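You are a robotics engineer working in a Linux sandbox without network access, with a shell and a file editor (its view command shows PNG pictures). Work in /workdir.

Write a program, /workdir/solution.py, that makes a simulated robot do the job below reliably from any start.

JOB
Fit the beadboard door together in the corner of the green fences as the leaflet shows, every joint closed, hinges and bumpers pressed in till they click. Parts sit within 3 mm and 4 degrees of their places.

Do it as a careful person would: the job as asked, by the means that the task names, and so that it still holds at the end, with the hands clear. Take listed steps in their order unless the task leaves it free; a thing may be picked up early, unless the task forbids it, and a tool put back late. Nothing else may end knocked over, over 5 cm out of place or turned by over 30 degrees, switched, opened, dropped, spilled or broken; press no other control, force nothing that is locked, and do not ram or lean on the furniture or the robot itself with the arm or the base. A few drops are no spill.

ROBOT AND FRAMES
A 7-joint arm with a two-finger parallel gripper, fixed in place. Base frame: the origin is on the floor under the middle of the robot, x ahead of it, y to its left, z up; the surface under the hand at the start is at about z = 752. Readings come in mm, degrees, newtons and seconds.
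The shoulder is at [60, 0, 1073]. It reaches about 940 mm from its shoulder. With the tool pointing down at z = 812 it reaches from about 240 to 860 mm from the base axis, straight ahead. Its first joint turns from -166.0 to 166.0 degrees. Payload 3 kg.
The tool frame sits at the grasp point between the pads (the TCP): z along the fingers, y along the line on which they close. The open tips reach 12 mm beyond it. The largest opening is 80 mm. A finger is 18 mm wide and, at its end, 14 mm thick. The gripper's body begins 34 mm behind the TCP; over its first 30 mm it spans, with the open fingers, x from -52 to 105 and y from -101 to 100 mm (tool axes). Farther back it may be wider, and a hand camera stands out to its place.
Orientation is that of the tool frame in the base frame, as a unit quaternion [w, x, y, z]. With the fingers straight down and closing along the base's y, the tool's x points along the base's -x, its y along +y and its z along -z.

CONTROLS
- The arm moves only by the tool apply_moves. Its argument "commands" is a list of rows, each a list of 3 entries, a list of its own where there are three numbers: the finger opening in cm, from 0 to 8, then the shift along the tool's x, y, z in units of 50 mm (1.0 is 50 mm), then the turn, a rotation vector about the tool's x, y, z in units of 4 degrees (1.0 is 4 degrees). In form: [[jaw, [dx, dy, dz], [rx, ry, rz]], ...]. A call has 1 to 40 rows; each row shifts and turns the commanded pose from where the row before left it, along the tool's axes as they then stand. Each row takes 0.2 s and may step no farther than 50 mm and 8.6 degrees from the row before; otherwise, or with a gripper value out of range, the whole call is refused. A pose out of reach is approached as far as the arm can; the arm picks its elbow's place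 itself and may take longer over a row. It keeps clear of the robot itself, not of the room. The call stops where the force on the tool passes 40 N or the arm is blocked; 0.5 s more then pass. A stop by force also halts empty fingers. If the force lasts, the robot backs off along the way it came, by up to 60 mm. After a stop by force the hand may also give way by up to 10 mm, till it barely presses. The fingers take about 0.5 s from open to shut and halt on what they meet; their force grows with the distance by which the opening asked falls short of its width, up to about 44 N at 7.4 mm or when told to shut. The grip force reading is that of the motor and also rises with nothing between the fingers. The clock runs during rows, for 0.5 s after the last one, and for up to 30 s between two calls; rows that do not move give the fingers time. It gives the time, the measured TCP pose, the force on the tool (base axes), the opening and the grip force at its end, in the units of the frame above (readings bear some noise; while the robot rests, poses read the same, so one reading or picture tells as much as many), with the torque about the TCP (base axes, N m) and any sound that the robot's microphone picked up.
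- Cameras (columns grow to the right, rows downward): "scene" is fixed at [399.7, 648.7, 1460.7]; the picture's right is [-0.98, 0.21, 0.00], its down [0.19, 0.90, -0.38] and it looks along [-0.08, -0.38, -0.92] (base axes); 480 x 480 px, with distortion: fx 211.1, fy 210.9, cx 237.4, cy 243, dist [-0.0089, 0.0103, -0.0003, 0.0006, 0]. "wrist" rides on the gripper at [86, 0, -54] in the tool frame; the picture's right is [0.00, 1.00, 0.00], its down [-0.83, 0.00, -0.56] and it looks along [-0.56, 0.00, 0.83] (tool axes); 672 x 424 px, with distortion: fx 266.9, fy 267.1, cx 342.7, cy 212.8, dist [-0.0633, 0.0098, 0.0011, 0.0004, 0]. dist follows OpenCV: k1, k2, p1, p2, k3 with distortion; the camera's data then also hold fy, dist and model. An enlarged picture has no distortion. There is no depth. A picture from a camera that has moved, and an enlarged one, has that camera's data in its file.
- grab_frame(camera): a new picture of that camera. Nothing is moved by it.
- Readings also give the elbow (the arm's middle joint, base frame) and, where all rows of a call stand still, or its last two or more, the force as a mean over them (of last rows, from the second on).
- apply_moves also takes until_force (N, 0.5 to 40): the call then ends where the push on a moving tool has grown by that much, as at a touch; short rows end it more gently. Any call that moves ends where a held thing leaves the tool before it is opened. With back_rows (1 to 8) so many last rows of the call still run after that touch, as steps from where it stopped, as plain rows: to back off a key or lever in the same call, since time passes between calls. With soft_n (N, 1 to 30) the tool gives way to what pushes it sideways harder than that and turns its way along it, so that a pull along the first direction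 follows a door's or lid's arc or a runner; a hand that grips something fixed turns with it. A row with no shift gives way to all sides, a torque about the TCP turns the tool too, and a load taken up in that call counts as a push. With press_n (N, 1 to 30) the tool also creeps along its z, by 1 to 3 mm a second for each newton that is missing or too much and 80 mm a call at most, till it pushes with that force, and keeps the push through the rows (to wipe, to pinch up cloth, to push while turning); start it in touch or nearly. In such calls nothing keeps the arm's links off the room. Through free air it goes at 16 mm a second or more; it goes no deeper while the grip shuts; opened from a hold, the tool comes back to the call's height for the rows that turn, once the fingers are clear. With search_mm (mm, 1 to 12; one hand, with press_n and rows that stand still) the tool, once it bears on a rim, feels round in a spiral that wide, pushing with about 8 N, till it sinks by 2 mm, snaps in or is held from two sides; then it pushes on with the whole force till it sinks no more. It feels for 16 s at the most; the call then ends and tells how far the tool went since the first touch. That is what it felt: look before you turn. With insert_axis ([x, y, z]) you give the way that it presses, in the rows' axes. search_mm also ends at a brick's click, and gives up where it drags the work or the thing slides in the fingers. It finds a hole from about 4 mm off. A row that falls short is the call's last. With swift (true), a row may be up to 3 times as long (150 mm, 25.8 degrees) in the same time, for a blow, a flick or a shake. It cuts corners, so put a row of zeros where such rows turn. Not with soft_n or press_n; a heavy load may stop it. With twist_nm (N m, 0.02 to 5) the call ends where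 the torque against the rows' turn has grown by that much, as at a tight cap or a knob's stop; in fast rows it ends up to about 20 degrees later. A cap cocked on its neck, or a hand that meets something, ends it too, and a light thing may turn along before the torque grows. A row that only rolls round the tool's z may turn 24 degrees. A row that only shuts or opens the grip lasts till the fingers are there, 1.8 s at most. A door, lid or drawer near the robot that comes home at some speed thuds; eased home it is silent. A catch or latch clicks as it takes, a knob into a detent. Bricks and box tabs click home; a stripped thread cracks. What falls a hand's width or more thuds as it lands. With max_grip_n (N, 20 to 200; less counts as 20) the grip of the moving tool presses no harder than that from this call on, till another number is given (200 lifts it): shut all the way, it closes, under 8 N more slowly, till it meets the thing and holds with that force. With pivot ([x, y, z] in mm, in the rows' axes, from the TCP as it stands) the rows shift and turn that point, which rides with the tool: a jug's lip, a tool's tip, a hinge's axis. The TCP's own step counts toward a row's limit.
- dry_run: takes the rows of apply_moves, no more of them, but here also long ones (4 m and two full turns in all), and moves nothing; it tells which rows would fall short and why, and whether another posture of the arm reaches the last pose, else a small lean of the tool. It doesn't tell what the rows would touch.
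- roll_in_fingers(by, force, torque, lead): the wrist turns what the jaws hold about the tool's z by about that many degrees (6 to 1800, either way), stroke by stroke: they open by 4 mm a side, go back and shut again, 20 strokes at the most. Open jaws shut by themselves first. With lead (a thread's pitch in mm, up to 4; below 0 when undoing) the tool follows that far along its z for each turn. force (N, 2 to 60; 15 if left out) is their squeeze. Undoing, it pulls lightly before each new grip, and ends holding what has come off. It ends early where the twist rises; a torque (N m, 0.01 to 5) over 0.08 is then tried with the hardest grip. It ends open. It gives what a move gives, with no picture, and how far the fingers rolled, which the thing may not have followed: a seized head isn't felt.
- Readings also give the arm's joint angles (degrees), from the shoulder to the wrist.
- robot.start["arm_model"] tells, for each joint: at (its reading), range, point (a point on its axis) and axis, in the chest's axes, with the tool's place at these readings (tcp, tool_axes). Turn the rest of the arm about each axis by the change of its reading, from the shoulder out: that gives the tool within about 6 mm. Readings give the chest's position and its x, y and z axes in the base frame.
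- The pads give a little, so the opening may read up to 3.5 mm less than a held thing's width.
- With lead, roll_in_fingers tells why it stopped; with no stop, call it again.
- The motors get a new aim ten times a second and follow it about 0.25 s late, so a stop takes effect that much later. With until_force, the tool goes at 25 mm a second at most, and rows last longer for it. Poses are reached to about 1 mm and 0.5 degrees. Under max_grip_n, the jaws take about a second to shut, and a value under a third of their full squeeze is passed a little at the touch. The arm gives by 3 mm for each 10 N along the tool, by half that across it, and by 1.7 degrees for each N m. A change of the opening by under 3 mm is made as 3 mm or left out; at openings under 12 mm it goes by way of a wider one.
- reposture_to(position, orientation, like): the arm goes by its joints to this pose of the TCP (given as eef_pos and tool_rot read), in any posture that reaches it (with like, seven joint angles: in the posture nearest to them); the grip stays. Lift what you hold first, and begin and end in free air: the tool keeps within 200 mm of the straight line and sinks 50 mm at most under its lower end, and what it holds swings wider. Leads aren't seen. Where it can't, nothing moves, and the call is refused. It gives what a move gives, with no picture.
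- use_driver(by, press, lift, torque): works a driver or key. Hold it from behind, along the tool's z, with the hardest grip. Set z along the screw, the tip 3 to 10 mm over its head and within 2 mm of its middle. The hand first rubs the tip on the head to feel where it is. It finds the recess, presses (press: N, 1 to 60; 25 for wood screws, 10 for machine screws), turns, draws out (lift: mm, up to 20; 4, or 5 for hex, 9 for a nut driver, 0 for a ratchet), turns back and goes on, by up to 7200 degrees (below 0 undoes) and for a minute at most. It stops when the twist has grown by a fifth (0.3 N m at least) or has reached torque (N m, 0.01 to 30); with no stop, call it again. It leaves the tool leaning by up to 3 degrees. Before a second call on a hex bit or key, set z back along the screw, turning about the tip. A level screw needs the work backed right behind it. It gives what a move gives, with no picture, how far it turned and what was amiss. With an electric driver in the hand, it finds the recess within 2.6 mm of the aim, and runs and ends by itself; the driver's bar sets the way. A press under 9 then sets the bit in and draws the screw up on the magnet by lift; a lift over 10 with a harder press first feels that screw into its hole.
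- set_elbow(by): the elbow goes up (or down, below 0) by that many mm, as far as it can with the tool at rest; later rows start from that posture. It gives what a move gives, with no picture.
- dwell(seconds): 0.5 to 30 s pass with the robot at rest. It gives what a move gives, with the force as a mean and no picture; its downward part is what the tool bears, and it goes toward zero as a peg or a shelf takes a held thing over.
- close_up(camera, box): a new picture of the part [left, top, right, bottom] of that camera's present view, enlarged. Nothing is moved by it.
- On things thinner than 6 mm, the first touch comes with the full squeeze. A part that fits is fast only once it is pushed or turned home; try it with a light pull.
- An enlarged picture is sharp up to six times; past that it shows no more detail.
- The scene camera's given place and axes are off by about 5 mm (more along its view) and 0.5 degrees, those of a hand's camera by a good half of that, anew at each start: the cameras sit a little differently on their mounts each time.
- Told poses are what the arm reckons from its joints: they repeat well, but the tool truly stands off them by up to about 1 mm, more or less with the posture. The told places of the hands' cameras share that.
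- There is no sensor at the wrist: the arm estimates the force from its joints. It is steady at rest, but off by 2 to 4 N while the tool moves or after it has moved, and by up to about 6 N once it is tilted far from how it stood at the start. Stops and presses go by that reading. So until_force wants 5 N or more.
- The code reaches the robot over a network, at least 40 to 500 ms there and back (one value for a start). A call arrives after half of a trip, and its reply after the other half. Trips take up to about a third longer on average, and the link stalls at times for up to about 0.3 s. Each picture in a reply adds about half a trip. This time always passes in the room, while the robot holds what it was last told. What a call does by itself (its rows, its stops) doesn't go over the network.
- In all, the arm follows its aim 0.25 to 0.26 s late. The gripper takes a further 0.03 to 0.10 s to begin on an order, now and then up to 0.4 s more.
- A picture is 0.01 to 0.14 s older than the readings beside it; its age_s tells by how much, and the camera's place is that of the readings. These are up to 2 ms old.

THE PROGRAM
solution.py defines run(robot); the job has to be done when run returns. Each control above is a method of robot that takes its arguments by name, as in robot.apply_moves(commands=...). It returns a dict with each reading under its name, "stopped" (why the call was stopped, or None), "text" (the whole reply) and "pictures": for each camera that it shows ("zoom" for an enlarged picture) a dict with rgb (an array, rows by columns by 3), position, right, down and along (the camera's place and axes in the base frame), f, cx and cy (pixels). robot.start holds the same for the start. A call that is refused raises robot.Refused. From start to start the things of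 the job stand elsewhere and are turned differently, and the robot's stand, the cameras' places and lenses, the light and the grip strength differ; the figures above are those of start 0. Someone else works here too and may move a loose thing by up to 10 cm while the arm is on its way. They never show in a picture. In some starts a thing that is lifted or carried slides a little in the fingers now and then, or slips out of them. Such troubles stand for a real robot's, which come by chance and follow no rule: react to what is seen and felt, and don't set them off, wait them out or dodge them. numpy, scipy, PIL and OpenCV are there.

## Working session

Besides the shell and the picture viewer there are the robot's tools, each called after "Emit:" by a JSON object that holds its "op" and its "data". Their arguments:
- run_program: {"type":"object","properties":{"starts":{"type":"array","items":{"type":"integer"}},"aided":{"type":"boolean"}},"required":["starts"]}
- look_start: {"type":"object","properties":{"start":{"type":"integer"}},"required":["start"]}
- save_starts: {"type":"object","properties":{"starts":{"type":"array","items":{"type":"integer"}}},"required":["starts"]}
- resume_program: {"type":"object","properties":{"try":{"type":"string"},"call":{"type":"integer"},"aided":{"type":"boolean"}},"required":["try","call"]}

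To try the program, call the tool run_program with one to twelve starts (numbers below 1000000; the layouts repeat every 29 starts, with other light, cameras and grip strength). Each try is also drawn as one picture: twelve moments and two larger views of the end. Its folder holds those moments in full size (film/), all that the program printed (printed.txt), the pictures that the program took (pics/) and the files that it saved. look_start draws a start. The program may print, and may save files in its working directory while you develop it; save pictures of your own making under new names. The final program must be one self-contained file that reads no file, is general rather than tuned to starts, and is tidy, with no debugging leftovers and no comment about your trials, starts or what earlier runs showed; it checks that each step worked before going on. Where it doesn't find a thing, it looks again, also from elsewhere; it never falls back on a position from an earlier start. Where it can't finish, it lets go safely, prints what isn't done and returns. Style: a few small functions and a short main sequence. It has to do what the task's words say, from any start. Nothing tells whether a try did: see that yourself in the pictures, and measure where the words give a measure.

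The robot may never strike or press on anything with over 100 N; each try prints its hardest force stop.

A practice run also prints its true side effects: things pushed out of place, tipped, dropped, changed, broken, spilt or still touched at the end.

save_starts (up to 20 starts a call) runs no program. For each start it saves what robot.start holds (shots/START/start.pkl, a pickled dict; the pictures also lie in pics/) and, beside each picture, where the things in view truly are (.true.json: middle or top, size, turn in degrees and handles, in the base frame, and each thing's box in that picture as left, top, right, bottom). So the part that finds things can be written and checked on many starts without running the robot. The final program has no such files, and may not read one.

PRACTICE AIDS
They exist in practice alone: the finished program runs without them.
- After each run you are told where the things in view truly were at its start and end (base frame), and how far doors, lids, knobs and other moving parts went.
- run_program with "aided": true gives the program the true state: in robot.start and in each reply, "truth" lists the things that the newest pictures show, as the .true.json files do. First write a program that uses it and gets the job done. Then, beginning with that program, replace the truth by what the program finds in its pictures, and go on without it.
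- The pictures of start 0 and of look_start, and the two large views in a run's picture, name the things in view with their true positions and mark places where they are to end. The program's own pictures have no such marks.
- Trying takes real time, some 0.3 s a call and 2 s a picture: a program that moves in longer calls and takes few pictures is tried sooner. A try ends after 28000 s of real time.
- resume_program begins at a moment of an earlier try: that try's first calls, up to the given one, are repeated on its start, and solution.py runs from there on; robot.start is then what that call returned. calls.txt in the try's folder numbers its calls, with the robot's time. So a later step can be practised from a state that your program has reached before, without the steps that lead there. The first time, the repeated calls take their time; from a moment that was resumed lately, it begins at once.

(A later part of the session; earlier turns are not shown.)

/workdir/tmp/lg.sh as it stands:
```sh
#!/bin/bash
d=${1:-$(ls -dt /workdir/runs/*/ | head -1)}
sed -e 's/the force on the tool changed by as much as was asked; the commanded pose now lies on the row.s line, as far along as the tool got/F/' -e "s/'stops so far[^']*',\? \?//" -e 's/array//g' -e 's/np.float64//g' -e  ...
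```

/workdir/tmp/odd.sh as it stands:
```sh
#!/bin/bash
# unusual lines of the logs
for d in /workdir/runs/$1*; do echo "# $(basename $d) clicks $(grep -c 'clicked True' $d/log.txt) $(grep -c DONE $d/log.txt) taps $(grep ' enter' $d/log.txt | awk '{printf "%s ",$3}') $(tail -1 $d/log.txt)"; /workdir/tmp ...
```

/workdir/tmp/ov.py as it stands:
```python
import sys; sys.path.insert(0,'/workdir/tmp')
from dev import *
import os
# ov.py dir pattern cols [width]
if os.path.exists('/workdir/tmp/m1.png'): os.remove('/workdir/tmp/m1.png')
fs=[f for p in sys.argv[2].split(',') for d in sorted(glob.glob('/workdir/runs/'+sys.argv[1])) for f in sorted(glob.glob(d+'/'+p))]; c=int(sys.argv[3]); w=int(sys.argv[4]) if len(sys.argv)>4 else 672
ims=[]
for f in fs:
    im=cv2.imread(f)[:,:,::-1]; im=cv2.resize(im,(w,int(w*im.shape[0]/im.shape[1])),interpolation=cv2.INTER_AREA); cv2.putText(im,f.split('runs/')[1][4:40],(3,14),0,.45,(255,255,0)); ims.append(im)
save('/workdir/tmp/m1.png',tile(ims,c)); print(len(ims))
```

Emit:
{"op": "run_program", "data": {"starts": [0,1,3,4,5,6,10,2], "aided": true}}

```text
start 0: the simulator could not run this start; take another

start 1: the program ran to its end; ended at 1118 s after 678 calls; force stops 0; side effects: none; picture: runs/026_start1/film.png
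truly, at the start (base frame, mm): hinge stile middle [200.0, 544.0, 749.0], turned -41.0 degrees; closing stile middle [552.0, 192.0, 749.0], turned 136.0 degrees; door rail middle [114.0, 576.0, 749.0], turned -45.0 degrees; door rail middle [796.0, 308.0, 749.0], turned 30.0 degrees; beadboard slat middle [37.0, 655.0, 746.0], turned -43.0 degrees; beadboard slat middle [576.0, 92.0, 746.0], turned -51.0 degrees; beadboard slat middle [323.0, 805.0, 746.0], turned 62.0 degrees; beadboard slat middle [-91.0, 687.0, 746.0], turned 104.0 degrees; press-in hinge middle [765.0, 44.0, 758.0], turned 157.0 degrees; press-in hinge middle [722.0, -74.0, 758.0], turned -104.0 degrees; door bumper middle [525.0, 242.0, 746.0], turned -134.0 degrees; door bumper middle [752.0, 184.0, 746.0], turned -112.0 degrees; bumper holder middle [635.0, -41.0, 748.0], turned 45.0 degrees
truly, at the end (base frame, mm): hinge stile middle [291.0, 466.0, 761.0], turned -45.0 degrees; closing stile middle [451.0, 306.0, 761.0], turned 135.0 degrees; door rail middle [444.0, 459.0, 761.0], turned -135.0 degrees; door rail middle [299.0, 313.0, 761.0], turned 45.0 degrees; beadboard slat middle [326.0, 431.0, 765.0], turned -45.0 degrees; beadboard slat middle [356.0, 401.0, 765.0], turned 135.0 degrees; beadboard slat middle [416.0, 341.0, 765.0], turned -45.0 degrees; beadboard slat middle [386.0, 371.0, 765.0], turned -45.0 degrees; press-in hinge middle [235.0, 416.0, 801.0], turned -45.0 degrees; press-in hinge middle [341.0, 522.0, 801.0], turned -45.0 degrees; door bumper middle [380.0, 218.0, 771.0], turned 153.0 degrees; door bumper middle [538.0, 377.0, 771.0], turned -150.0 degrees; door leaflet middle [625.0, 630.0, 873.0], turned -34.0 degrees
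Stopped: not every board is seen in its slot. Not done: closing the joints.

start 3: the program ran to its end; ended at 1168 s after 738 calls; force stops 3, the hardest at 42 N; side effects: none; picture: runs/026_start3/film.png
truly, at the start (base frame, mm): hinge stile middle [266.0, 522.0, 749.0], turned -42.0 degrees; closing stile middle [578.0, 188.0, 749.0], turned 138.0 degrees; door rail middle [174.0, 561.0, 749.0], turned -38.0 degrees; door rail middle [611.0, 92.0, 749.0], turned 131.0 degrees; beadboard slat middle [127.0, 627.0, 746.0], turned -47.0 degrees; beadboard slat middle [809.0, -48.0, 746.0], turned 127.0 degrees; beadboard slat middle [300.0, 729.0, 746.0], turned -133.0 degrees; beadboard slat middle [69.0, 714.0, 746.0], turned 117.0 degrees; press-in hinge middle [784.0, 237.0, 758.0], turned 82.0 degrees; press-in hinge middle [778.0, 91.0, 758.0], turned 120.0 degrees; door bumper middle [672.0, 56.0, 746.0], turned -89.0 degrees; door bumper middle [632.0, -18.0, 746.0], turned -135.0 degrees
truly, at the end (base frame, mm): hinge stile middle [362.0, 466.0, 761.0], turned -45.0 degrees; closing stile middle [528.0, 300.0, 761.0], turned -45.0 degrees; door rail middle [369.0, 313.0, 761.0], turned 45.0 degrees; door rail middle [514.0, 459.0, 761.0], turned -135.0 degrees; beadboard slat middle [396.0, 432.0, 765.0], turned -45.0 degrees; beadboard slat middle [487.0, 341.0, 765.0], turned -45.0 degrees; beadboard slat middle [456.0, 371.0, 765.0], turned 135.0 degrees; beadboard slat middle [426.0, 402.0, 765.0], turned -45.0 degrees; press-in hinge middle [784.0, 237.0, 758.0], turned 82.0 degrees; press-in hinge middle [778.0, 91.0, 758.0], turned 120.0 degrees; door leaflet middle [697.0, 569.0, 873.0], turned -48.0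 degrees; bumper holder middle [706.0, -41.0, 748.0], turned 45.0 degrees
Stopped: the closing stile could not be picked up. Not done: closing stile, hinge 1, hinge 2, bumper 1, bumper 2, closing the joints.

start 4: the simulator could not run this start; take another

start 5: the simulator could not run this start; take another

start 6: the program ran to its end; ended at 1258 s after 752 calls; force stops 0; side effects: none; picture: runs/026_start6/film.png
truly, at the start (base frame, mm): hinge stile middle [202.0, 595.0, 749.0], turned -38.0 degrees; closing stile middle [659.0, 350.0, 749.0], turned -43.0 degrees; door rail middle [440.0, 621.0, 749.0], turned -139.0 degrees; door rail middle [483.0, 156.0, 749.0], turned 127.0 degrees; beadboard slat middle [35.0, 610.0, 746.0], turned 141.0 degrees; beadboard slat middle [586.0, 61.0, 746.0], turned -65.0 degrees; beadboard slat middle [152.0, 825.0, 746.0], turned -79.0 degrees; beadboard slat middle [-58.0, 709.0, 746.0], turned 122.0 degrees; press-in hinge middle [745.0, -19.0, 758.0], turned -85.0 degrees; press-in hinge middle [818.0, 167.0, 758.0], turned 143.0 degrees; door bumper middle [730.0, 165.0, 746.0], turned -44.0 degrees; door bumper middle [738.0, 117.0, 746.0], turned -55.0 degrees
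truly, at the end (base frame, mm): hinge stile middle [291.0, 466.0, 761.0], turned -45.0 degrees; closing stile middle [451.0, 306.0, 761.0], turned 135.0 degrees; door rail middle [299.0, 313.0, 761.0], turned 45.0 degrees; door rail middle [444.0, 459.0, 761.0], turned -135.0 degrees; beadboard slat middle [417.0, 341.0, 765.0], turned -45.0 degrees; beadboard slat middle [356.0, 401.0, 765.0], turned -45.0 degrees; beadboard slat middle [386.0, 371.0, 765.0], turned 135.0 degrees; beadboard slat middle [326.0, 431.0, 765.0], turned -45.0 degrees; press-in hinge middle [235.0, 416.0, 801.0], turned -45.0 degrees; press-in hinge middle [341.0, 522.0, 801.0], turned -45.0 degrees; door bumper middle [538.0, 377.0, 771.0], turned -122.0 degrees; door bumper middle [380.0, 218.0, 771.0], turned -62.0 degrees; door leaflet middle [573.0, 721.0, 873.0], turned -43.0 degrees
Stopped: not every board is seen in its slot. Not done: closing the joints.

start 10: the program ran to its end; ended at 1193 s after 757 calls; force stops 0; side effects: none; picture: runs/026_start10/film.png
truly, at the start (base frame, mm): hinge stile middle [281.0, 404.0, 749.0], turned -46.0 degrees; closing stile middle [648.0, 100.0, 749.0], turned 130.0 degrees; door rail middle [227.0, 475.0, 749.0], turned -50.0 degrees; door rail middle [743.0, 58.0, 749.0], turned 128.0 degrees; beadboard slat middle [364.0, 610.0, 746.0], turned 68.0 degrees; beadboard slat middle [887.0, 4.0, 746.0], turned -121.0 degrees; beadboard slat middle [178.0, 691.0, 746.0], turned -106.0 degrees; beadboard slat middle [101.0, 522.0, 746.0], turned 151.0 degrees; press-in hinge middle [870.0, 174.0, 758.0], turned 106.0 degrees; press-in hinge middle [638.0, -60.0, 758.0], turned 159.0 degrees; door bumper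 middle [781.0, -75.0, 746.0], turned -122.0 degrees; door bumper middle [820.0, -84.0, 746.0], turned 7.0 degrees; bumper holder middle [741.0, -147.0, 748.0], turned 45.0 degrees
truly, at the end (base frame, mm): hinge stile middle [397.0, 360.0, 761.0], turned -45.0 degrees; closing stile middle [557.0, 200.0, 761.0], turned 135.0 degrees; door rail middle [405.0, 207.0, 761.0], turned 45.0 degrees; door rail middle [550.0, 353.0, 761.0], turned -135.0 degrees; beadboard slat middle [462.0, 296.0, 765.0], turned -45.0 degrees; beadboard slat middle [522.0, 235.0, 765.0], turned 135.0 degrees; beadboard slat middle [432.0, 326.0, 765.0], turned 135.0 degrees; beadboard slat middle [492.0, 265.0, 765.0], turned 135.0 degrees; press-in hinge middle [341.0, 310.0, 801.0], turned -45.0 degrees; press-in hinge middle [447.0, 416.0, 801.0], turned -45.0 degrees; door bumper middle [644.0, 271.0, 771.0], turned -122.0 degrees; door bumper middle [486.0, 112.0, 771.0], turned -64.0 degrees; door leaflet middle [723.0, 476.0, 873.0], turned -50.0 degrees
Stopped: not every board is seen in its slot. Not done: closing the joints.

start 2: the program ran to its end; ended at 1259 s after 649 calls; force stops 0; side effects: none; picture: runs/026_start2/film.png
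truly, at the start (base frame, mm): hinge stile middle [335.0, 459.0, 749.0], turned -48.0 degrees; closing stile middle [665.0, 127.0, 749.0], turned -48.0 degrees; door rail middle [192.0, 449.0, 749.0], turned -50.0 degrees; door rail middle [670.0, -7.0, 749.0], turned 139.0 degrees; beadboard slat middle [146.0, 531.0, 746.0], turned -43.0 degrees; beadboard slat middle [712.0, -78.0, 746.0], turned -44.0 degrees; beadboard slat middle [335.0, 672.0, 746.0], turned -43.0 degrees; beadboard slat middle [88.0, 635.0, 746.0], turned -50.0 degrees; press-in hinge middle [854.0, -124.0, 758.0], turned -45.0 degrees; press-in hinge middle [910.0, 15.0, 758.0], turned -154.0 degrees; door bumper middle [799.0, -157.0, 746.0], turned -171.0 degrees; door bumper middle [779.0, 323.0, 746.0], turned 177.0 degrees; bumper holder middle [741.0, -147.0, 748.0], turned 45.0 degrees
truly, at the end (base frame, mm): hinge stile middle [397.0, 359.0, 761.0], turned -45.0 degrees; closing stile middle [557.0, 200.0, 761.0], turned 135.0 degrees; door rail middle [405.0, 207.0, 761.0], turned 45.0 degrees; door rail middle [550.0, 352.0, 761.0], turned -135.0 degrees; beadboard slat middle [432.0, 325.0, 765.0], turned -45.0 degrees; beadboard slat middle [492.0, 265.0, 765.0], turned -45.0 degrees; beadboard slat middle [462.0, 295.0, 765.0], turned -45.0 degrees; beadboard slat middle [522.0, 235.0, 765.0], turned 135.0 degrees; press-in hinge middle [447.0, 416.0, 801.0], turned -45.0 degrees; press-in hinge middle [341.0, 310.0, 801.0], turned -45.0 degrees; door bumper middle [486.0, 112.0, 771.0], turned -57.0 degrees; door bumper middle [644.0, 270.0, 771.0], turned -119.0 degrees; door leaflet middle [682.0, 595.0, 873.0], turned -53.0 degrees
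Stopped: not every board is seen in its slot. Not done: closing the joints.
```

```bash
cd /workdir; ls -l --time-style=full-iso runs/026_*/log.txt | awk '{print $7,$9}' | cut -c1-8,19-; for s in 0 4 5; do tail -4 runs/026_start$s/log.txt | cut -c1-200; ls runs/026_start$s | grep -v -E '^ov|^state'; done; tmp/odd.sh 026 190 12
```

```text
01:44:37 runs/026_start0/log.txt
01:55:50 runs/026_start1/log.txt
01:57:41 runs/026_start10/log.txt
01:57:15 runs/026_start2/log.txt
02:02:43 runs/026_start3/log.txt
01:32:19 runs/026_start4/log.txt
01:44:37 runs/026_start5/log.txt
01:58:56 runs/026_start6/log.txt
  push 90 0.1
  measured True slat 0.84 (204.5 -129.8 18.5 y0.0) T(204.9 -130.0 24.8 y-0 t0)
== second rail n 318 t 445.1
  there rail 0.98 (470.6 -204.8 0.0 y175.9) -> (471.3 -203.7 0.0 y176.0) T(472.1 -205.1 8.8 y176 t0)
log.txt
pics
printed.txt
solution.py
  there rail 0.98 (-153.6 -203.3 0.0 y-3.9) -> (-153.3 -202.2 0.0 y-4.0) T(-152.2 -202.8 8.5 y-4 t0)
  grip cost 3 [86.  0.  0.]
  let go (162.5 -261.7 11.7 y89.8) w 53.8
  there rail 0.98 (162.0 -262.0 12.0 y90.0) -> (161.2 -261.6 12.0 y89.8) T(162.4 -261.5 20.5 y90 t0)
log.txt
pics
printed.txt
solution.py
  there rail 0.99 (466.9 -189.2 0.0 y-178.6) -> (467.6 -188.5 0.0 y-178.6) T(467.5 -189.5 7.9 y-179 t0)
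  grip cost 0 [91.  0.  0.]
  let go (161.2 -261.1 11.8 y89.9) w 53.5
  there rail 0.98 (162.0 -262.0 12.0 y90.0) -> (162.3 -261.2 12.0 y89.9) T(162.0 -261.5 19.9 y90 t0)
log.txt
pics
printed.txt
solution.py
# 026_start0 clicks 0 0 taps    there rail 0.98 (470.6 -204.8 0.0 y175.9) -> (471.3 -203.7 0.0 y176.0) T(472.1 -205.1 8.8 y176 t0)
survey n 113 NOTE {'hinge stile': 8, 'closing stile': 14, 'bumper': 2, 'rail': 2, 'slat': 4, 'holder': 1, 'hinge': 3} closing s 0.70 [ -70. -230.]; closing s 0.71 [ -70. -230.]; closing s 0.
== slat 4 n 273 t 364.8
 drag slat (-428.8 -245.5 0.0 y1.4) [-39. 45. 0.] [60. 1. 0.]
# 026_start1 clicks 4 0 taps 4 0 4 3  cpu 113.6
survey n 109 NOTE {'hinge stile': 6, 'slat': 4, 'closing stile': 6, 'rail': 2, 'bumper': 2, 'holder': 1, 'hinge': 2} closing s 0.72 [ -90. -167.]; closing s 0.72 [ -90. -167.]; hinge 0.75 [6
== slat 4 n 269 t 388.2
 drag slat (-190.2 131.9 0.0 y107.3) [117. -20. 0.] [ 36. -71. 0.]
== closing stile n 345 t 534.0
 NOT there closing stile score 0.98 (406.1 -149.9 0.0 y-179.1) 0.98 was (405.1 -139.4 0.0 y-179.1) T(404.4 -138.7 8.7 y-179 t0)
 SEEK closing stile [ 405. -139. 0.] ['1.00 (405.3 -139.3 0.0 y-179.1) T(404.4 -138.7 8.7 y-179 t0)', '0.99 (405.3 -139.3 0.0 y-179.1) T(404.4 -138.7 8.7 y-179 t0)', '0.99 (405.3 -139.3 0.0 
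== close n 604 t 984.1
 push 180 NOTE none
 measured False rail 0.37 (140.8 -26.5 12.0 y-90.0) T(139.2 -26.5 20.7 y-90 t0)
 measured False slat 0.77 (163.1 -128.7 18.5 y0.1) T(160.5 -129.7 24.7 y0 t0)
 measured False rail 0.37 (141.1 -231.7 12.0 y90.1) T(139.3 -232.9 20.7 y90 t0)
 push 180 NOTE none
# 026_start10 clicks 4 0 taps 5 0 4 0  cpu 94.5
survey n 118 NOTE {'hinge stile': 6, 'closing stile': 8, 'rail': 2, 'bumper': 2, 'slat': 4, 'hinge': 2} closing s 0.71 [ -87. -219.]; closing s 0.71 [ -87. -219.]; hinge 0.76 [ 498. -255.]; 
== bumper n 527 t 804.1
 sits False 0.33 [-0.6 -0.4 1.5] [-0.3 0.1 -3.7] w 11.4
 sits False 0.46 [-0.4 -0.5 0.5] [ 0.1 0.5 -5.2] w 11.4
 sits False 0.51 [-0.4 -0.7 0.2] [-0.4 0.6 -5.7] w 11.4
== close n 683 t 1065.9
 push 180 NOTE none
 measured False hinge stile 0.50 (27.0 -129.9 12.0 y0.1) T(27.5 -130.3 21.3 y-0 t0)
 measured False rail 0.39 (141.0 -26.3 12.0 y-90.0) T(140.7 -27.2 21.3 y-90 t0)
 measured False rail 0.40 (141.4 -232.2 12.0 y90.0) T(141.2 -233.0 21.3 y90 t0)
 push 180 NOTE none
 measured False hinge stile 0.49 (26.9 -129.5 12.0 y0.1) T(27.5 -130.3 21.3 y-0 t0)
# 026_start2 clicks 4 0 taps 3 0 13 0  cpu 103.4
survey n 103 NOTE {'bumper': 2, 'closing stile': 8, 'hinge stile': 2, 'slat': 4, 'rail': 2, 'holder': 1, 'hinge': 2} closing s 0.72 [ -89. -135.]; closing s 0.72 [ -89. -135.]; closing s 0.7
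== close n 575 t 1109.1
 push 180 NOTE none
 measured False rail 0.38 (140.7 -26.6 12.0 y-90.0) T(139.8 -26.0 20.7 y-90 t0)
 measured False rail 0.40 (141.4 -232.2 12.0 y90.1) T(140.7 -231.8 20.7 y90 t0)
 push 180 NOTE none
 measured False rail 0.38 (139.0 -26.5 12.0 y-90.0) T(139.8 -26.0 20.7 y-90 t0)
 measured False rail 0.40 (139.3 -232.0 12.0 y90.1) T(140.7 -231.8 20.7 y90 t0)
 push 180 NOTE none
 measured False rail 0.38 (140.9 -27.0 12.0 y-90.0) T(140.5 -26.8 20.7 y-90 t0)
 measured False rail 0.40 (141.4 -232.4 12.0 y90.1) T(140.7 -231.8 20.7 y90 t0)
Trouble tion.py", line 1294, in run
# 026_start3 clicks 0 0 taps  cpu 462.2
survey n 114 NOTE {'hinge stile': 6, 'closing stile': 14, 'slat': 4, 'bumper': 2, 'rail': 2, 'hinge': 2} hinge 0.69 [ 590. -102.]; closing s 0.72 [ -83. -119.]; closing s 0.72 [ -83. -119.];
== hinge stile n 114 t 132.6
 NOT there hinge stile score 0.04 (-79.5 -171.4 0.0 y1.3) 0.05 was (-80.7 -158.5 0.0 y3.4) T(-101.2 -209.4 8.3 y3 t0)
 SEEK hinge stile [ -81. -159. 0.] ['1.00 (-100.9 -210.6 0.0 y3.1) T(-101.2 -209.4 8.3 y3 t0)', '1.00 (-100.9 -210.6 0.0 y3.1) T(-101.2 -209.4 8.3 y3 t0)', '1.00 (-100.9 -210.6 0.0 y3.0) T(-
== slat 2 n 247 t 366.6
!!STOP stopped in row 4: the held thing left the tool; th n 256 p [-323. -160. 56.] a [-119. -0. -0.] F [ 0. -1. -1.] w 0.0 J [ 81. 46. 8. 92. -8. 42. -104.]
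 LOST slat (-322.7 -160.3 40.9 y151.4)
 SEEK slat [-323. -160. 41.] ['0.99 (-352.4 -161.8 0.0 y162.4) T(-352.9 -161.1 5.3 y162 t0)'] cpu 1 n 269
== closing stile n 397 t 657.5
 NOT there closing stile score 0.00 (-107.7 -212.4 0.0 y1.8) 0.00 was (-100.9 -210.6 0.0 y3.0) T(27.5 -128.9 20.3 y-0 t0)
 SEEK closing stile [-101. -211. 0.] T(27.5 -128.9 20.3 y-0 t0) cpu 2 n 411
 NOT there closing stile score 0.90 (376.5 -173.9 0.0 y3.0) 0.90 was (376.8 -198.1 0.0 y3.0) T(376.8 -173.1 8.3 y-177 t0)
# 026_start4 clicks 0 0 taps    there rail 0.98 (162.0 -262.0 12.0 y90.0) -> (161.2 -261.6 12.0 y89.8) T(162.4 -261.5 20.5 y90 t0)
survey n 121 NOTE {'hinge stile': 4, 'closing stile': 13, 'slat': 4, 'bumper': 2, 'rail': 2, 'holder': 1, 'hinge': 3} hinge 0.63 [519. -25.]; closing s 0.70 [ -75. -214.]; closing s 0.71 [38
# 026_start5 clicks 0 0 taps    there rail 0.98 (162.0 -262.0 12.0 y90.0) -> (162.3 -261.2 12.0 y89.9) T(162.0 -261.5 19.9 y90 t0)
survey n 107 NOTE {'hinge stile': 2, 'bumper': 2, 'closing stile': 11, 'slat': 4, 'rail': 2, 'holder': 1, 'hinge': 2} closing s 0.70 [ -95. -132.]; closing s 0.71 [377. -58.]; closing s 0.71
# 026_start6 clicks 4 0 taps 4 13 13 0  cpu 123.7
survey n 121 NOTE {'slat': 4, 'hinge stile': 6, 'closing stile': 18, 'bumper': 2, 'rail': 2, 'holder': 1, 'hinge': 2} closing s 0.72 [-131. -65.]; closing s 0.73 [-131. -65.]; closing s 0.73
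== slat 2 n 217 t 286.1
 NOT there slat score 0.00 (-254.6 -205.1 0.0 y6.4) 0.00 was (-255.5 -209.4 0.0 y6.2) T(-171.5 -208.7 5.2 y164 t0)
 SEEK slat [-256. -209. 0.] T(-171.5 -208.7 5.2 y164 t0) cpu 1 n 232
== slat 3 n 264 t 363.1
 drag slat (-324.5 26.2 0.0 y146.1) [129. -20. 0.] [ 19. -23. 0.]
== close n 678 t 1124.8
 push 180 NOTE none
 measured False rail 0.37 (138.2 -26.8 12.0 y-89.9) T(139.8 -26.5 20.2 y-90 t0)
 measured False rail 0.39 (141.1 -232.1 12.0 y90.1) T(140.4 -232.3 20.2 y90 t0)
 push 180 NOTE none
 measured False hinge stile 0.50 (27.1 -130.4 12.0 y0.2) T(26.6 -129.7 20.2 y-0 t0)
```

```bash
cd /workdir && free -m; df -h /workdir /tmp | cat; du -sh runs; cat /sys/fs/cgroup/memory.max /sys/fs/cgroup/memory.peak /sys/fs/cgroup/memory.events 2>/dev/null; cat runs/026_start0/printed.txt | head; for s in 0 4 5; do ls -lt --time-style=full-iso runs/026_start$s runs/026_start$s/pics | awk '{print $7,$9}' | cut -c1-8,19- | grep -v '^ *$' | sort -r | head -3; done; ps aux --sort=-rss | head -5 | cut -c1-150
```

```text
               total        used        free      shared  buff/cache   available
Mem:            3984         305        3745          13         115        3679
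Swap:              0           0           0
Filesystem      Size  Used Avail Use% Mounted on
/dev/vda        252G  3.9G   78G   5% /
/dev/vda        252G  3.9G   78G   5% /
2.5G	runs
01:44:37 log.txt
01:32:14 pics
01:31:59 state_318.pkl
01:32:19 ov_014_rail.jpg
01:32:19 log.txt
01:32:11 pics
01:44:37 log.txt
01:32:28 pics
01:31:38 ov_013_rail.jpg
USER       PID %CPU %MEM    VSZ   RSS TTY      STAT START   TIME COMMAND
root         1  0.3  0.3  65368 13384 ?        S<Ll Dec26   1:55 /process_api --firecracker-init --addr 0.0.0.0:2024 --max-ws-buffer-size 32768 --bloc
agent    11956  0.0  0.1   7112  4232 ?        R    02:08   0:00 ps aux --sort=-rss
agent      442  0.0  0.0   6016  3512 ?        Ss   Dec26   0:00 bash /dev/fd/3
```

```bash
cd /workdir && rm -rf runs/00* runs/01[0-7]* runs/02[0-4]*/pics; grep -hE "sits| enter" runs/02[56]*/log.txt | sed -e 's/  */ /g' | cut -c1-75 | paste - - | sed -e 's/F \[.*//' | cut -c1-150 | tail -22; python3 tmp/ov.py '026_start10' 'ov*lineup*' 4 480
```

```text
 sits True 0.85 [ 0.6 -0.3 -0.7] [ 0.2 0.2 -0.2] w 17.7	 enter True 0 [] at [ 0. -0.1 4.3] 
 sits True 0.84 [ 0.2 -0.5 -0.3] [-0. 0.4 0.1] w 17.7	 enter True 0 [] at [-0.1 -0.3 4.1] 
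 sits True 0.85 [-0. -0.6 -0.1] [0. 0.2 0. ] w 17.7	 enter True 0 [] at [-0.7 -0.6 4.1] 
 sits True 0.84 [ 0.3 -0.6 -0.4] [-0.1 0.1 0. ] w 17.7	 enter True 4 [10.9, 11.9, 11.6, 9.7] at [-1. 0.1 5. ] 
 sits True 0.84 [ 0.6 -0.3 -0.3] [-0.1 0.4 0.6] w 17.8	 enter True 4 [9.3, 11.0, 10.1, 10.2] at [-1.5 0.3 4.3] 
 sits True 0.88 [-0.1 -0.2 -0.2] [0. 0.1 0.2] w 17.5	 enter True 0 [] at [-0.2 0.2 3.9] 
 sits True 0.96 [ 2.3 -0.5 -0. ] [-0.3 0.2 -5.5] w 11.5	 enter True 4 [8.5, 8.3, 8.4, 7.9] at [-0.8 -0.3 3. ] 
 sits True 0.88 [ 0.7 -0.7 -0.5] [ 0.6 0.6 -4.2] w 11.5	 enter True 3 [8.5, 8.5, 8.5] at [-1.1 1.2 3. ] 
 sits True 0.86 [-0.8 0.4 0.7] [0.2 0.8 0.9] w 17.7	 enter True 5 [8.8, 10.0, 9.9, 11.0] at [ 0. -1.1 4.8] 
 sits True 0.85 [-0.5 0.6 0.4] [ 0.5 -0.3 0. ] w 17.4	 enter True 0 [] at [-0.1 -0.6 5.4] 
 sits True 0.96 [2.1 0.3 1.1] [ 0.7 -0.8 -5.4] w 11.7	 enter True 4 [7.2, 7.3, 7.4, 7.1] at [-1. -0.3 3.4] 
 sits False 0.33 [-0.6 -0.4 1.5] [-0.3 0.1 -3.7] w 11.4	 sits False 0.46 [-0.4 -0.5 0.5] [ 0.1 0.5 -5.2] w 11.4
 sits False 0.51 [-0.4 -0.7 0.2] [-0.4 0.6 -5.7] w 11.4	 sits True 0.61 [-0.5 -0.5 1.3] [-1.3 0.1 -4.9] w 11.4
 enter True 0 [] at [-0.1 -0.4 3.5] 
 enter True 3 [9.9, 11.1, 10.9] at [-1.2 0.7 4.7] 
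 enter True 0 [] at [-0. 0.4 4.4] 
 enter True 13 [7.4, 7.3, 7.3, 7.4] at [-2.5 -0.3 3. ] 
 enter True 0 [] at [ 0.2 -0.2 3. ] 
 enter True 4 [10.2, 12.5, 10.7, 10.0] at [-0.7 0.1 4. ] 
 enter True 13 [9.6, 10.7, 9.7, 9.2] at [-2.4 0. 4.8] 
 enter True 13 [8.4, 8.3, 8.6, 8.4] at [-1.8 -0.2 2.8] 
 enter True 0 [] at [-0.7 -0.4 2.7] 
7
```

View /workdir/tmp/m1.png

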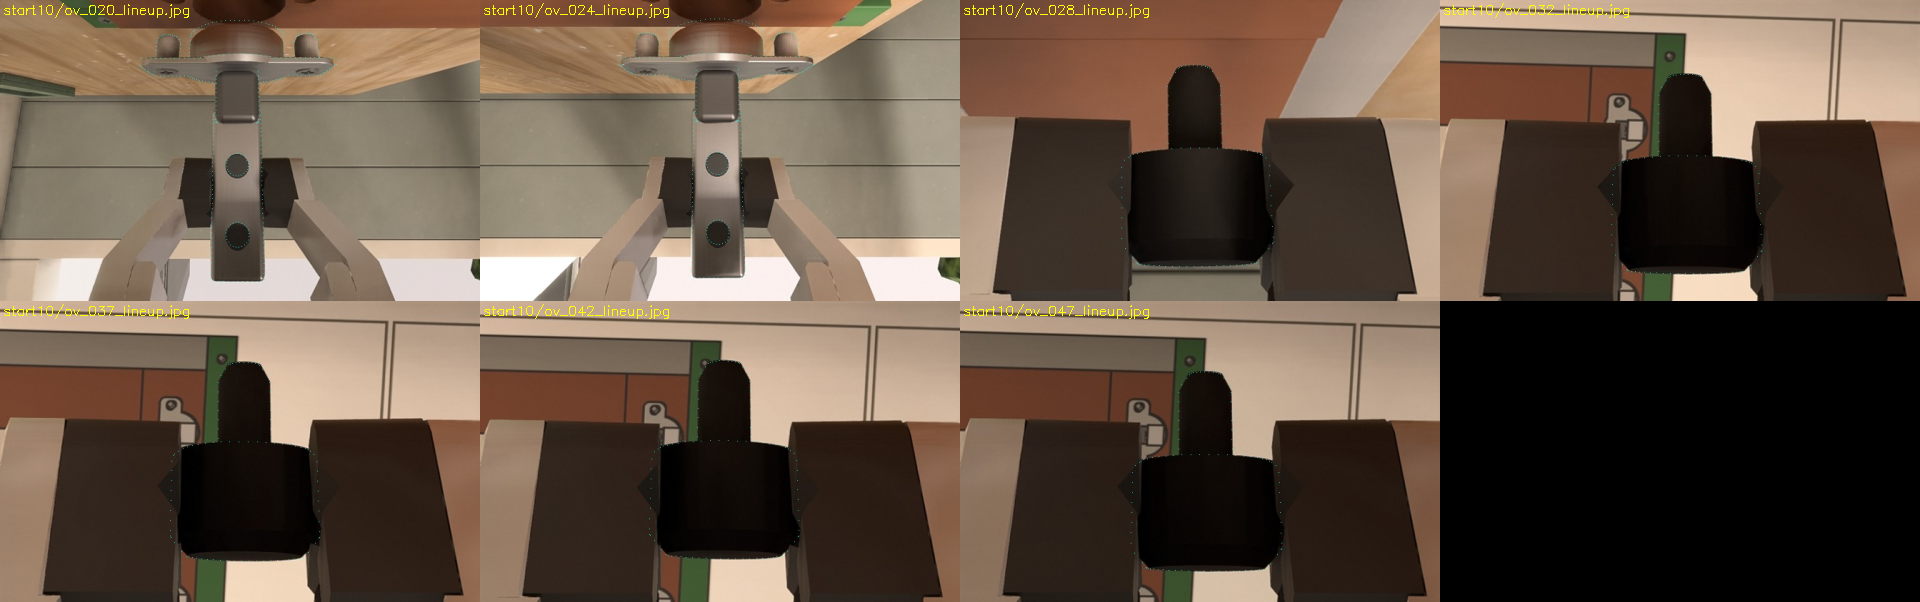

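```bash
cd /workdir; ls; wc -l src/*.py; cat build.sh; cat src/core.py
```

```text
build.sh
pics
runs
shots
solution.py
src
start0
tmp
  170 src/bench.py
  387 src/core.py
  243 src/hands.py
  182 src/job.py
  315 src/vision.py
 1297 total
#!/bin/bash
# build.sh [extra files...]
cd /workdir
{ cat src/core.py; printf '\n\n'; cat src/vision.py src/bench.py; for f in src/hands.py src/job.py; do [ -f $f ] && cat $f; done; for f in "$@"; do cat $f; done; } > solution.py
python3 -m pyflakes solution.py 2>/dev/null | head; python3 -c "import ast;ast.parse(open('solution.py').read())"; wc -l solution.py
import collections
import contextlib
import functools
import itertools

import cv2
import numpy as np
from scipy import ndimage, optimize
from scipy.spatial import ConvexHull
from scipy.spatial.transform import Rotation

# The bench frame has its origin on the table under the inner corner of the fences. X runs along the
# fence of the first rail, the door lies toward -Y, and Z is up. Lengths are in mm, angles in degrees.
TABLE_GUESS = 740.0
BOARD_Z, STRIP_Z, FENCE_Z, SCREW_Z, DOOR_Z = 12.0, 18.5, 21.0, 21.7, 31.0
BOARD = (-24, 324, -290, 24)
FENCES = [(-24, 324, 0, 24), (-24, 0, -290, 0)]
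STRIPS = [(60, 218, -102, -86), (60, 218, -186, -170)]
SCREWS = np.array([(-12, 12), (150.2, 12), (309.6, 12), (-12, -130.4), (-12, -269.9)])
JIG_MIDDLE = np.array([150.0, -133.0, BOARD_Z])
SHOULDER = np.array([60.0, 0.0, 1073.0])
CAMERA_MOUNT = np.array([86.0, 0.0, -54.0])
ARM_LENGTH, WRIST_BACK, WRIST_SIDE = 712.0, 207.0, 88.0
TIP, FINGER_HALF = 12.4, 9.3
OPEN = 80.0


class Trouble(Exception):
    """A step that did not work."""


# ---------------------------------------------------------------- geometry

def turn(axis, degrees):
    return Rotation.from_euler(axis, degrees, degrees=True).as_matrix()


def wrap(degrees, period=360.0):
    return (degrees + period / 2) % period - period / 2


def unit(degrees):
    return np.array([np.cos(np.radians(degrees)), np.sin(np.radians(degrees)), 0.0])


def bearing(vector):
    return np.degrees(np.arctan2(vector[1], vector[0]))


def up(height):
    return np.array([0.0, 0.0, height])


class Frame:
    """A rigid placement: axes R at the point p."""

    def __init__(self, p=(0, 0, 0), R=np.eye(3)):
        self.p, self.R = np.array(p, float), np.array(R, float)

    @staticmethod
    def flat(x, y, z, yaw):
        return Frame((x, y, z), turn("z", yaw))

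    def __call__(self, points):
        return np.asarray(points, float) @ self.R.T + self.p

    def __matmul__(self, other):
        return Frame(self(other.p), self.R @ other.R)

    def inverse(self):
        return Frame(-self.p @ self.R, self.R.T)

    def shifted(self, by):
        return Frame(self.p + by, self.R)

    def at(self, z):
        return Frame((*self.p[:2], z), self.R)

    def nudged(self, shift, rotation):
        """Shifted and turned (a rotation vector) about its own origin, in the outer axes."""
        return Frame(self.p + shift, Rotation.from_rotvec(rotation, degrees=True).as_matrix() @ self.R)

    def toward(self, other, share):
        rotation = Rotation.from_matrix(other.R @ self.R.T).as_rotvec(True)
        return self.nudged(share * (other.p - self.p), share * rotation)

    @property
    def yaw(self):
        return bearing(self.R[:, 0])


FLIP = np.diag([-1.0, 1.0, -1.0])


def tool_pose(p, heading, lean=0.0, roll=0.0):
    """The hand camera looks toward the heading; with a lean above 0 the wrist tips that way too."""
    return Frame(p, turn("ZYX", [heading, lean, roll]) @ FLIP)


def tool_angles(pose):
    return Rotation.from_matrix(pose.R @ FLIP).as_euler("ZYX", degrees=True)


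def camera_pose(target, heading, distance, lean, slant):
    """A tool pose whose camera sees the target at that distance, the ray slanted from the vertical."""
    pose = tool_pose((0, 0, 0), heading, lean)
    ray = unit(heading) * np.sin(np.radians(slant)) - up(np.cos(np.radians(slant)))
    return pose.shifted(target - distance * ray - pose(CAMERA_MOUNT))


# ---------------------------------------------------------------- pictures

class View:
    """A picture with its camera placed in the bench frame."""

    def __init__(self, picture, bench=Frame(), mount=Frame()):
        self.rgb = picture["rgb"].astype(np.float32)
        self.told = Frame(picture["position"], np.c_[picture["right"], picture["down"], picture["along"]])
        self.focal = np.array([picture["f"], picture.get("fy", picture["f"])])
        self.centre = np.array([picture["cx"], picture["cy"]])
        self.dist = np.array(picture.get("dist", np.zeros(5)))
        self.place(bench, mount)

    def place(self, bench, mount):
        self.camera = bench.inverse() @ self.told @ mount

    def project(self, points):
        local = (np.asarray(points, float) - self.camera.p) @ self.camera.R
        depth = np.maximum(local[..., 2], 1e-3)
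        x, y = local[..., 0] / depth, local[..., 1] / depth
        r2 = np.minimum(x * x + y * y, 4.0)
        k1, k2, p1, p2, k3 = self.dist
        k = 1 + r2 * (k1 + r2 * (k2 + r2 * k3))
        bent = [x * k + 2 * p1 * x * y + p2 * (r2 + 2 * x * x), y * k + p1 * (r2 + 2 * y * y) + 2 * p2 * x * y]
        return np.clip(np.stack(bent, -1) * self.focal + self.centre, -2e4, 2e4)

    def sample(self, image, pixels, outside=0.0):
        pixels = pixels.astype(np.float32)
        return cv2.remap(image, pixels[..., 0], pixels[..., 1], cv2.INTER_LINEAR, borderValue=(outside,) * 4)


class Plan:
    """A level grid on which pictures are laid out as seen from above."""

    def __init__(self, area, pitch):
        self.pitch, self.corner = pitch, np.array([area[0], area[2]], float)
        self.x, self.y = np.meshgrid(np.arange(area[0], area[1], pitch), np.arange(area[2], area[3], pitch))

    def points(self, z):
        return np.stack([self.x, self.y, np.full(self.x.shape, float(z))], -1)

    def draw(self, view, image, z, outside=0.0):
        return view.sample(image, view.project(self.points(z)), outside)

    def place_of(self, column, row):
        return self.corner + np.array([column, row]) * self.pitch


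def inside(x, y, boxes):
    return np.any([(x >= a) & (x <= b) & (y >= c) & (y <= d) for a, b, c, d in boxes], axis=0)


def greenness(rgb):
    return np.clip((rgb[..., 1] - np.maximum(rgb[..., 0], rgb[..., 2])) / (rgb[..., 1] + 8) / 0.15, 0, 1)


# ---------------------------------------------------------------- the arm

class Arm:
    """Moves the tool in the bench frame and keeps track of the commanded pose."""

    def __init__(self, robot):
        self.robot, self.reading = robot, robot.start
        self.bench, self.mount = Frame(), Frame()
        self.aim_in_base, self.jaw = self.pose, OPEN
        self.heard, self.view = "", None

    @property
    def pose(self):
        w, x, y, z = self.reading["tool_rot"]
        return self.bench.inverse() @ Frame(self.reading["eef_pos"], Rotation.from_quat([x, y, z, w]).as_matrix())

    @property
    def aim(self):
        return self.bench.inverse() @ self.aim_in_base

    @property
    def width(self):
        return self.reading["gripper_width"]

    @property
    def force(self):
        return np.array(self.reading["contact_force"]) @ self.bench.R

    @property
    def shoulder(self):
        return self.bench.inverse()(SHOULDER)

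    def outward(self, point):
        return bearing(point - self.shoulder)

    def radius(self, point):
        return np.linalg.norm((point - self.shoulder)[:2])

    def wrist_state(self, pose):
        """Bearing and radius from the shoulder, height, and the tool's angles within the wrist's range."""
        heading, lean, roll = tool_angles(pose)
        outward = wrap(self.outward(pose.p) + self.bench.yaw) - self.bench.yaw
        return np.array([outward, self.radius(pose.p), pose.p[2], wrap(heading - outward - 45) + 45, lean, roll])

    def between(self, a, b, step, turn_step=8.0):
        """Poses from a to b: on a line if they are close, else round the shoulder and within the wrist's range."""
        start, end = self.wrist_state(a), self.wrist_state(b)
        change, length = end - start, np.linalg.norm(b.p - a.p)
        swings = abs(change[0]) > 100
        if swings:
            length = np.linalg.norm([np.radians(change[0]) * max(start[1], end[1]), change[1], change[2]])
        angle = np.hypot(abs(change[0] + change[3]) + abs(change[5]), change[4])
        count = int(max(1, np.ceil(length / step), np.ceil(angle / turn_step)))
        poses = []
        for t in np.arange(1, count + 1) / count:
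            outward, radius, z, heading, lean, roll = start + t * change
            swing = self.shoulder * (1, 1, 0) + radius * unit(outward) + up(z)
            poses.append(tool_pose(swing if swings else a.p + t * (b.p - a.p), outward + heading, lean, roll))
        return poses

    def rows(self, poses):
        steps = [a.inverse() @ b for a, b in zip([self.aim] + poses, poses)]
        return [[self.jaw / 10, (s.p / 50).tolist(), (Rotation.from_matrix(s.R).as_rotvec(True) / 4).tolist()]
                for s in steps]

    def path(self, goals, step, turn_step=8.0):
        return [p for a, b in zip([self.aim] + goals, goals) for p in self.between(a, b, step, turn_step)]

    def within_reach(self, pose):
        """A quick test by the arm's length and the wrist's range."""
        span = self.shoulder - pose((0, 0, -WRIST_BACK))
        along = span @ pose.R[:, 2]
        stretch = np.hypot(along, np.sqrt(span @ span - along ** 2) - WRIST_SIDE)
        return stretch < ARM_LENGTH and abs(self.wrist_state(pose)[3] - 45) < 162

    def can_follow(self, *goals):
        poses = self.path(list(goals), 400, 60)
        return "would fall short" not in self.robot.dry_run(commands=self.rows(poses))

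    def move(self, *goals, jaw=None, step=45.0, rest=0, **options):
        """Goes through the goals, and tells why it stopped early, if it did."""
        self.jaw = self.jaw if jaw is None else float(np.clip(jaw, 0, OPEN))
        poses = self.path(list(goals), step)
        poses += [poses[-1] if poses else self.aim] * rest
        for first in range(0, len(poses), 40):
            part = poses[first:first + 40]
            self.reading = self.robot.apply_moves(commands=self.rows(part), **options)
            self.heard += self.reading["text"]
            self.aim_in_base = self.bench @ part[-1]
            free, miss = np.linalg.norm(self.force) < 8, np.linalg.norm(self.pose.p - self.aim.p)
            if self.reading["stopped"] or (free and miss > 6):
                self.aim_in_base = self.bench @ self.pose
                return self.reading["stopped"] or "the pose was not reached"
        if np.linalg.norm(self.force) < 4:
            self.aim_in_base = self.bench @ self.aim.toward(self.pose, 0.3)
        return None

    def rise(self, height):
        self.move(self.aim.shifted(up(height)), rest=2)

    def straighten(self):
        """Brings the elbow back on top, from where it drifts as the arm swings. The hand must be in free air."""
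        if abs(self.reading["joint angles"][2]) > 35:
            outward, _, _, heading, _, _ = self.wrist_state(self.pose)
            like = [outward + self.bench.yaw, 0, 0, 120, 0, 60, -heading]
            with contextlib.suppress(self.robot.Refused):
                self.reading = self.robot.reposture_to(position=self.reading["eef_pos"],
                                                       orientation=self.reading["tool_rot"], like=like)
                self.aim_in_base = self.bench @ self.pose

    def picture(self):
        self.view = View(self.robot.grab_frame(camera="wrist")["pictures"]["wrist"], self.bench, self.mount)
        return self.view

    def enlarge(self, points):
        """A close-up of these points, which the last picture must show from the present pose."""
        pixels, size = self.view.project(points), np.array(self.view.rgb.shape[1::-1])
        half = size / 2 * np.clip((np.ptp(pixels, axis=0) / size).max(), 1 / 6, 1)
        middle = np.clip((pixels.min(0) + pixels.max(0)) / 2, half, size - half)
        reply = self.robot.close_up(camera="wrist", box=[*(middle - half), *(middle + half)])
        return View(reply["pictures"]["zoom"], self.bench, self.mount)


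# ---------------------------------------------------------------- the jig and the camera's mount

# (target's X and Y, heading from outward, distance, lean, slant)
JIG_VIEWS = [(150, -133, -80, 320, 20, 4), (150, -133, 0, 400, 25, 2), (150, -133, 0, 300, -5, 24),
             (150, -133, 90, 330, 25, 0), (390, -133, 135, 400, 24, 2), (150, -133, 170, 350, 10, 12),
             (-90, -133, 90, 400, 24, 2), (150, -133, 45, 300, 34, -10), (-12, -200, 170, 150, 5, 17),
             (-12, -200, 90, 150, 20, 12), (-12, -200, 0, 150, 10, 25), (-12, -200, -90, 150, 20, 12)]


def match_jig(view):
    """The score and the rough frame of the best match of the jig's green pattern in a picture."""
    plan = Plan((-500, 1200, -1000, 1000), 6)
    green = plan.draw(view, greenness(view.rgb), TABLE_GUESS + 18)
    offsets = Plan((-240, 241, -240, 241), 6).points(0)
    best = (-1.0, None)
    for yaw in range(-180, 180, 3):
        x, y, _ = np.moveaxis(offsets @ turn("z", yaw) + JIG_MIDDLE, -1, 0)
        painted = inside(x, y, FENCES + STRIPS)
        bare = inside(x, y, [BOARD]) & ~painted
        kernel = (painted / painted.sum() - bare / bare.sum()).astype(np.float32)
        _, score, _, cell = cv2.minMaxLoc(cv2.filter2D(green, -1, kernel, borderType=cv2.BORDER_CONSTANT))
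        if score > best[0]:
            middle = Frame.flat(*plan.place_of(*cell), TABLE_GUESS, yaw)
            best = (score, middle @ Frame(-JIG_MIDDLE * (1, 1, 0)))
    return best


def find_screws(view):
    """(index, pixel) of the fence screws: small spots with green all round."""
    plan = Plan((-80, 380, -340, 80), 0.5)
    rgb = plan.draw(view, view.rgb, SCREW_Z)
    tint = (rgb[..., 1] - (rgb[..., 0] + rgb[..., 2]) / 2) / (rgb.mean(-1) + 10)
    green = greenness(rgb) > 0.8
    if not green.any():
        return []
    _, _, stats, centres = cv2.connectedComponentsWithStats((tint < np.median(tint[green]) / 2).astype(np.uint8))
    found = []
    for (_, _, w, h, area), centre in zip(stats, centres):
        place = plan.place_of(*centre)
        index = np.linalg.norm(SCREWS - place, axis=1).argmin()
        if 80 < area < 350 and max(w, h) < 26 and np.linalg.norm(SCREWS[index] - place) < 40:
            found.append((index, view.project([*place, SCREW_Z])))
    return found


def calibrate(arm, views):
    """Solves the jig's frame and the camera's true place on the hand from the screws in several views."""
    sightings = [(view, find_screws(view)) for view in views]
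    sightings = [(view, seen) for view, seen in sightings if seen]
    if sum(len(seen) for _, seen in sightings) < 14:
        return False

    def frames(x):
        return arm.bench @ Frame.flat(*x[:4]), Frame().nudged(x[4:7], x[7:])

    def misfit(x):
        errors = [x[4:7] / 20, x[7:] / 2]
        for view, seen in sightings:
            view.place(*frames(x))
            errors += [view.project([*SCREWS[index], SCREW_Z]) - pixel for index, pixel in seen]
        return np.concatenate(errors)

    fit = optimize.least_squares(misfit, np.zeros(10), loss="soft_l1", f_scale=0.4)
    if np.median(np.abs(fit.fun)) > 0.5:
        return False
    arm.bench, arm.mount = frames(fit.x)
    for view in views:
        view.place(arm.bench, arm.mount)
    return True


def find_jig(arm):
    """Sets a rough bench frame, from the first pictures or else from a look round."""
    views = [View(picture) for picture in arm.robot.start["pictures"].values()]
    arm.move(arm.aim.at(max(arm.aim.p[2], TABLE_GUESS + 310)))
    for way in (0, 45, 90, -45, -90, 0):
        score, frame = max(map(match_jig, views), key=lambda match: match[0])
        if score > 0.3:
            arm.bench = frame
            return
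        arm.move(tool_pose(SHOULDER + 480 * unit(way) + up(60), way + 90, 20), rest=2)
        views = [arm.picture()]
    raise Trouble("the green fences are not in sight")


def measure_jig(arm):
    """Calibrates on the jig, and returns the colour of its white board."""
    views = []
    for x, y, heading, distance, lean, slant in JIG_VIEWS * 2:
        target = np.array([x, y, FENCE_Z])
        arm.move(camera_pose(target, arm.outward(JIG_MIDDLE) + heading, distance, lean, slant), rest=2)
        views.append(arm.picture())
        if distance >= 300:
            arm.straighten()
        if len(views) >= len(JIG_VIEWS) and calibrate(arm, views):
            board = np.array(spots(range(20, 300, 20), (-50, -135, -230), BOARD_Z))[None]
            return np.median([view.sample(view.rgb, view.project(board))[0] for view in views[:4]], axis=(0, 1))
    raise Trouble("the fences are not seen well enough")
```

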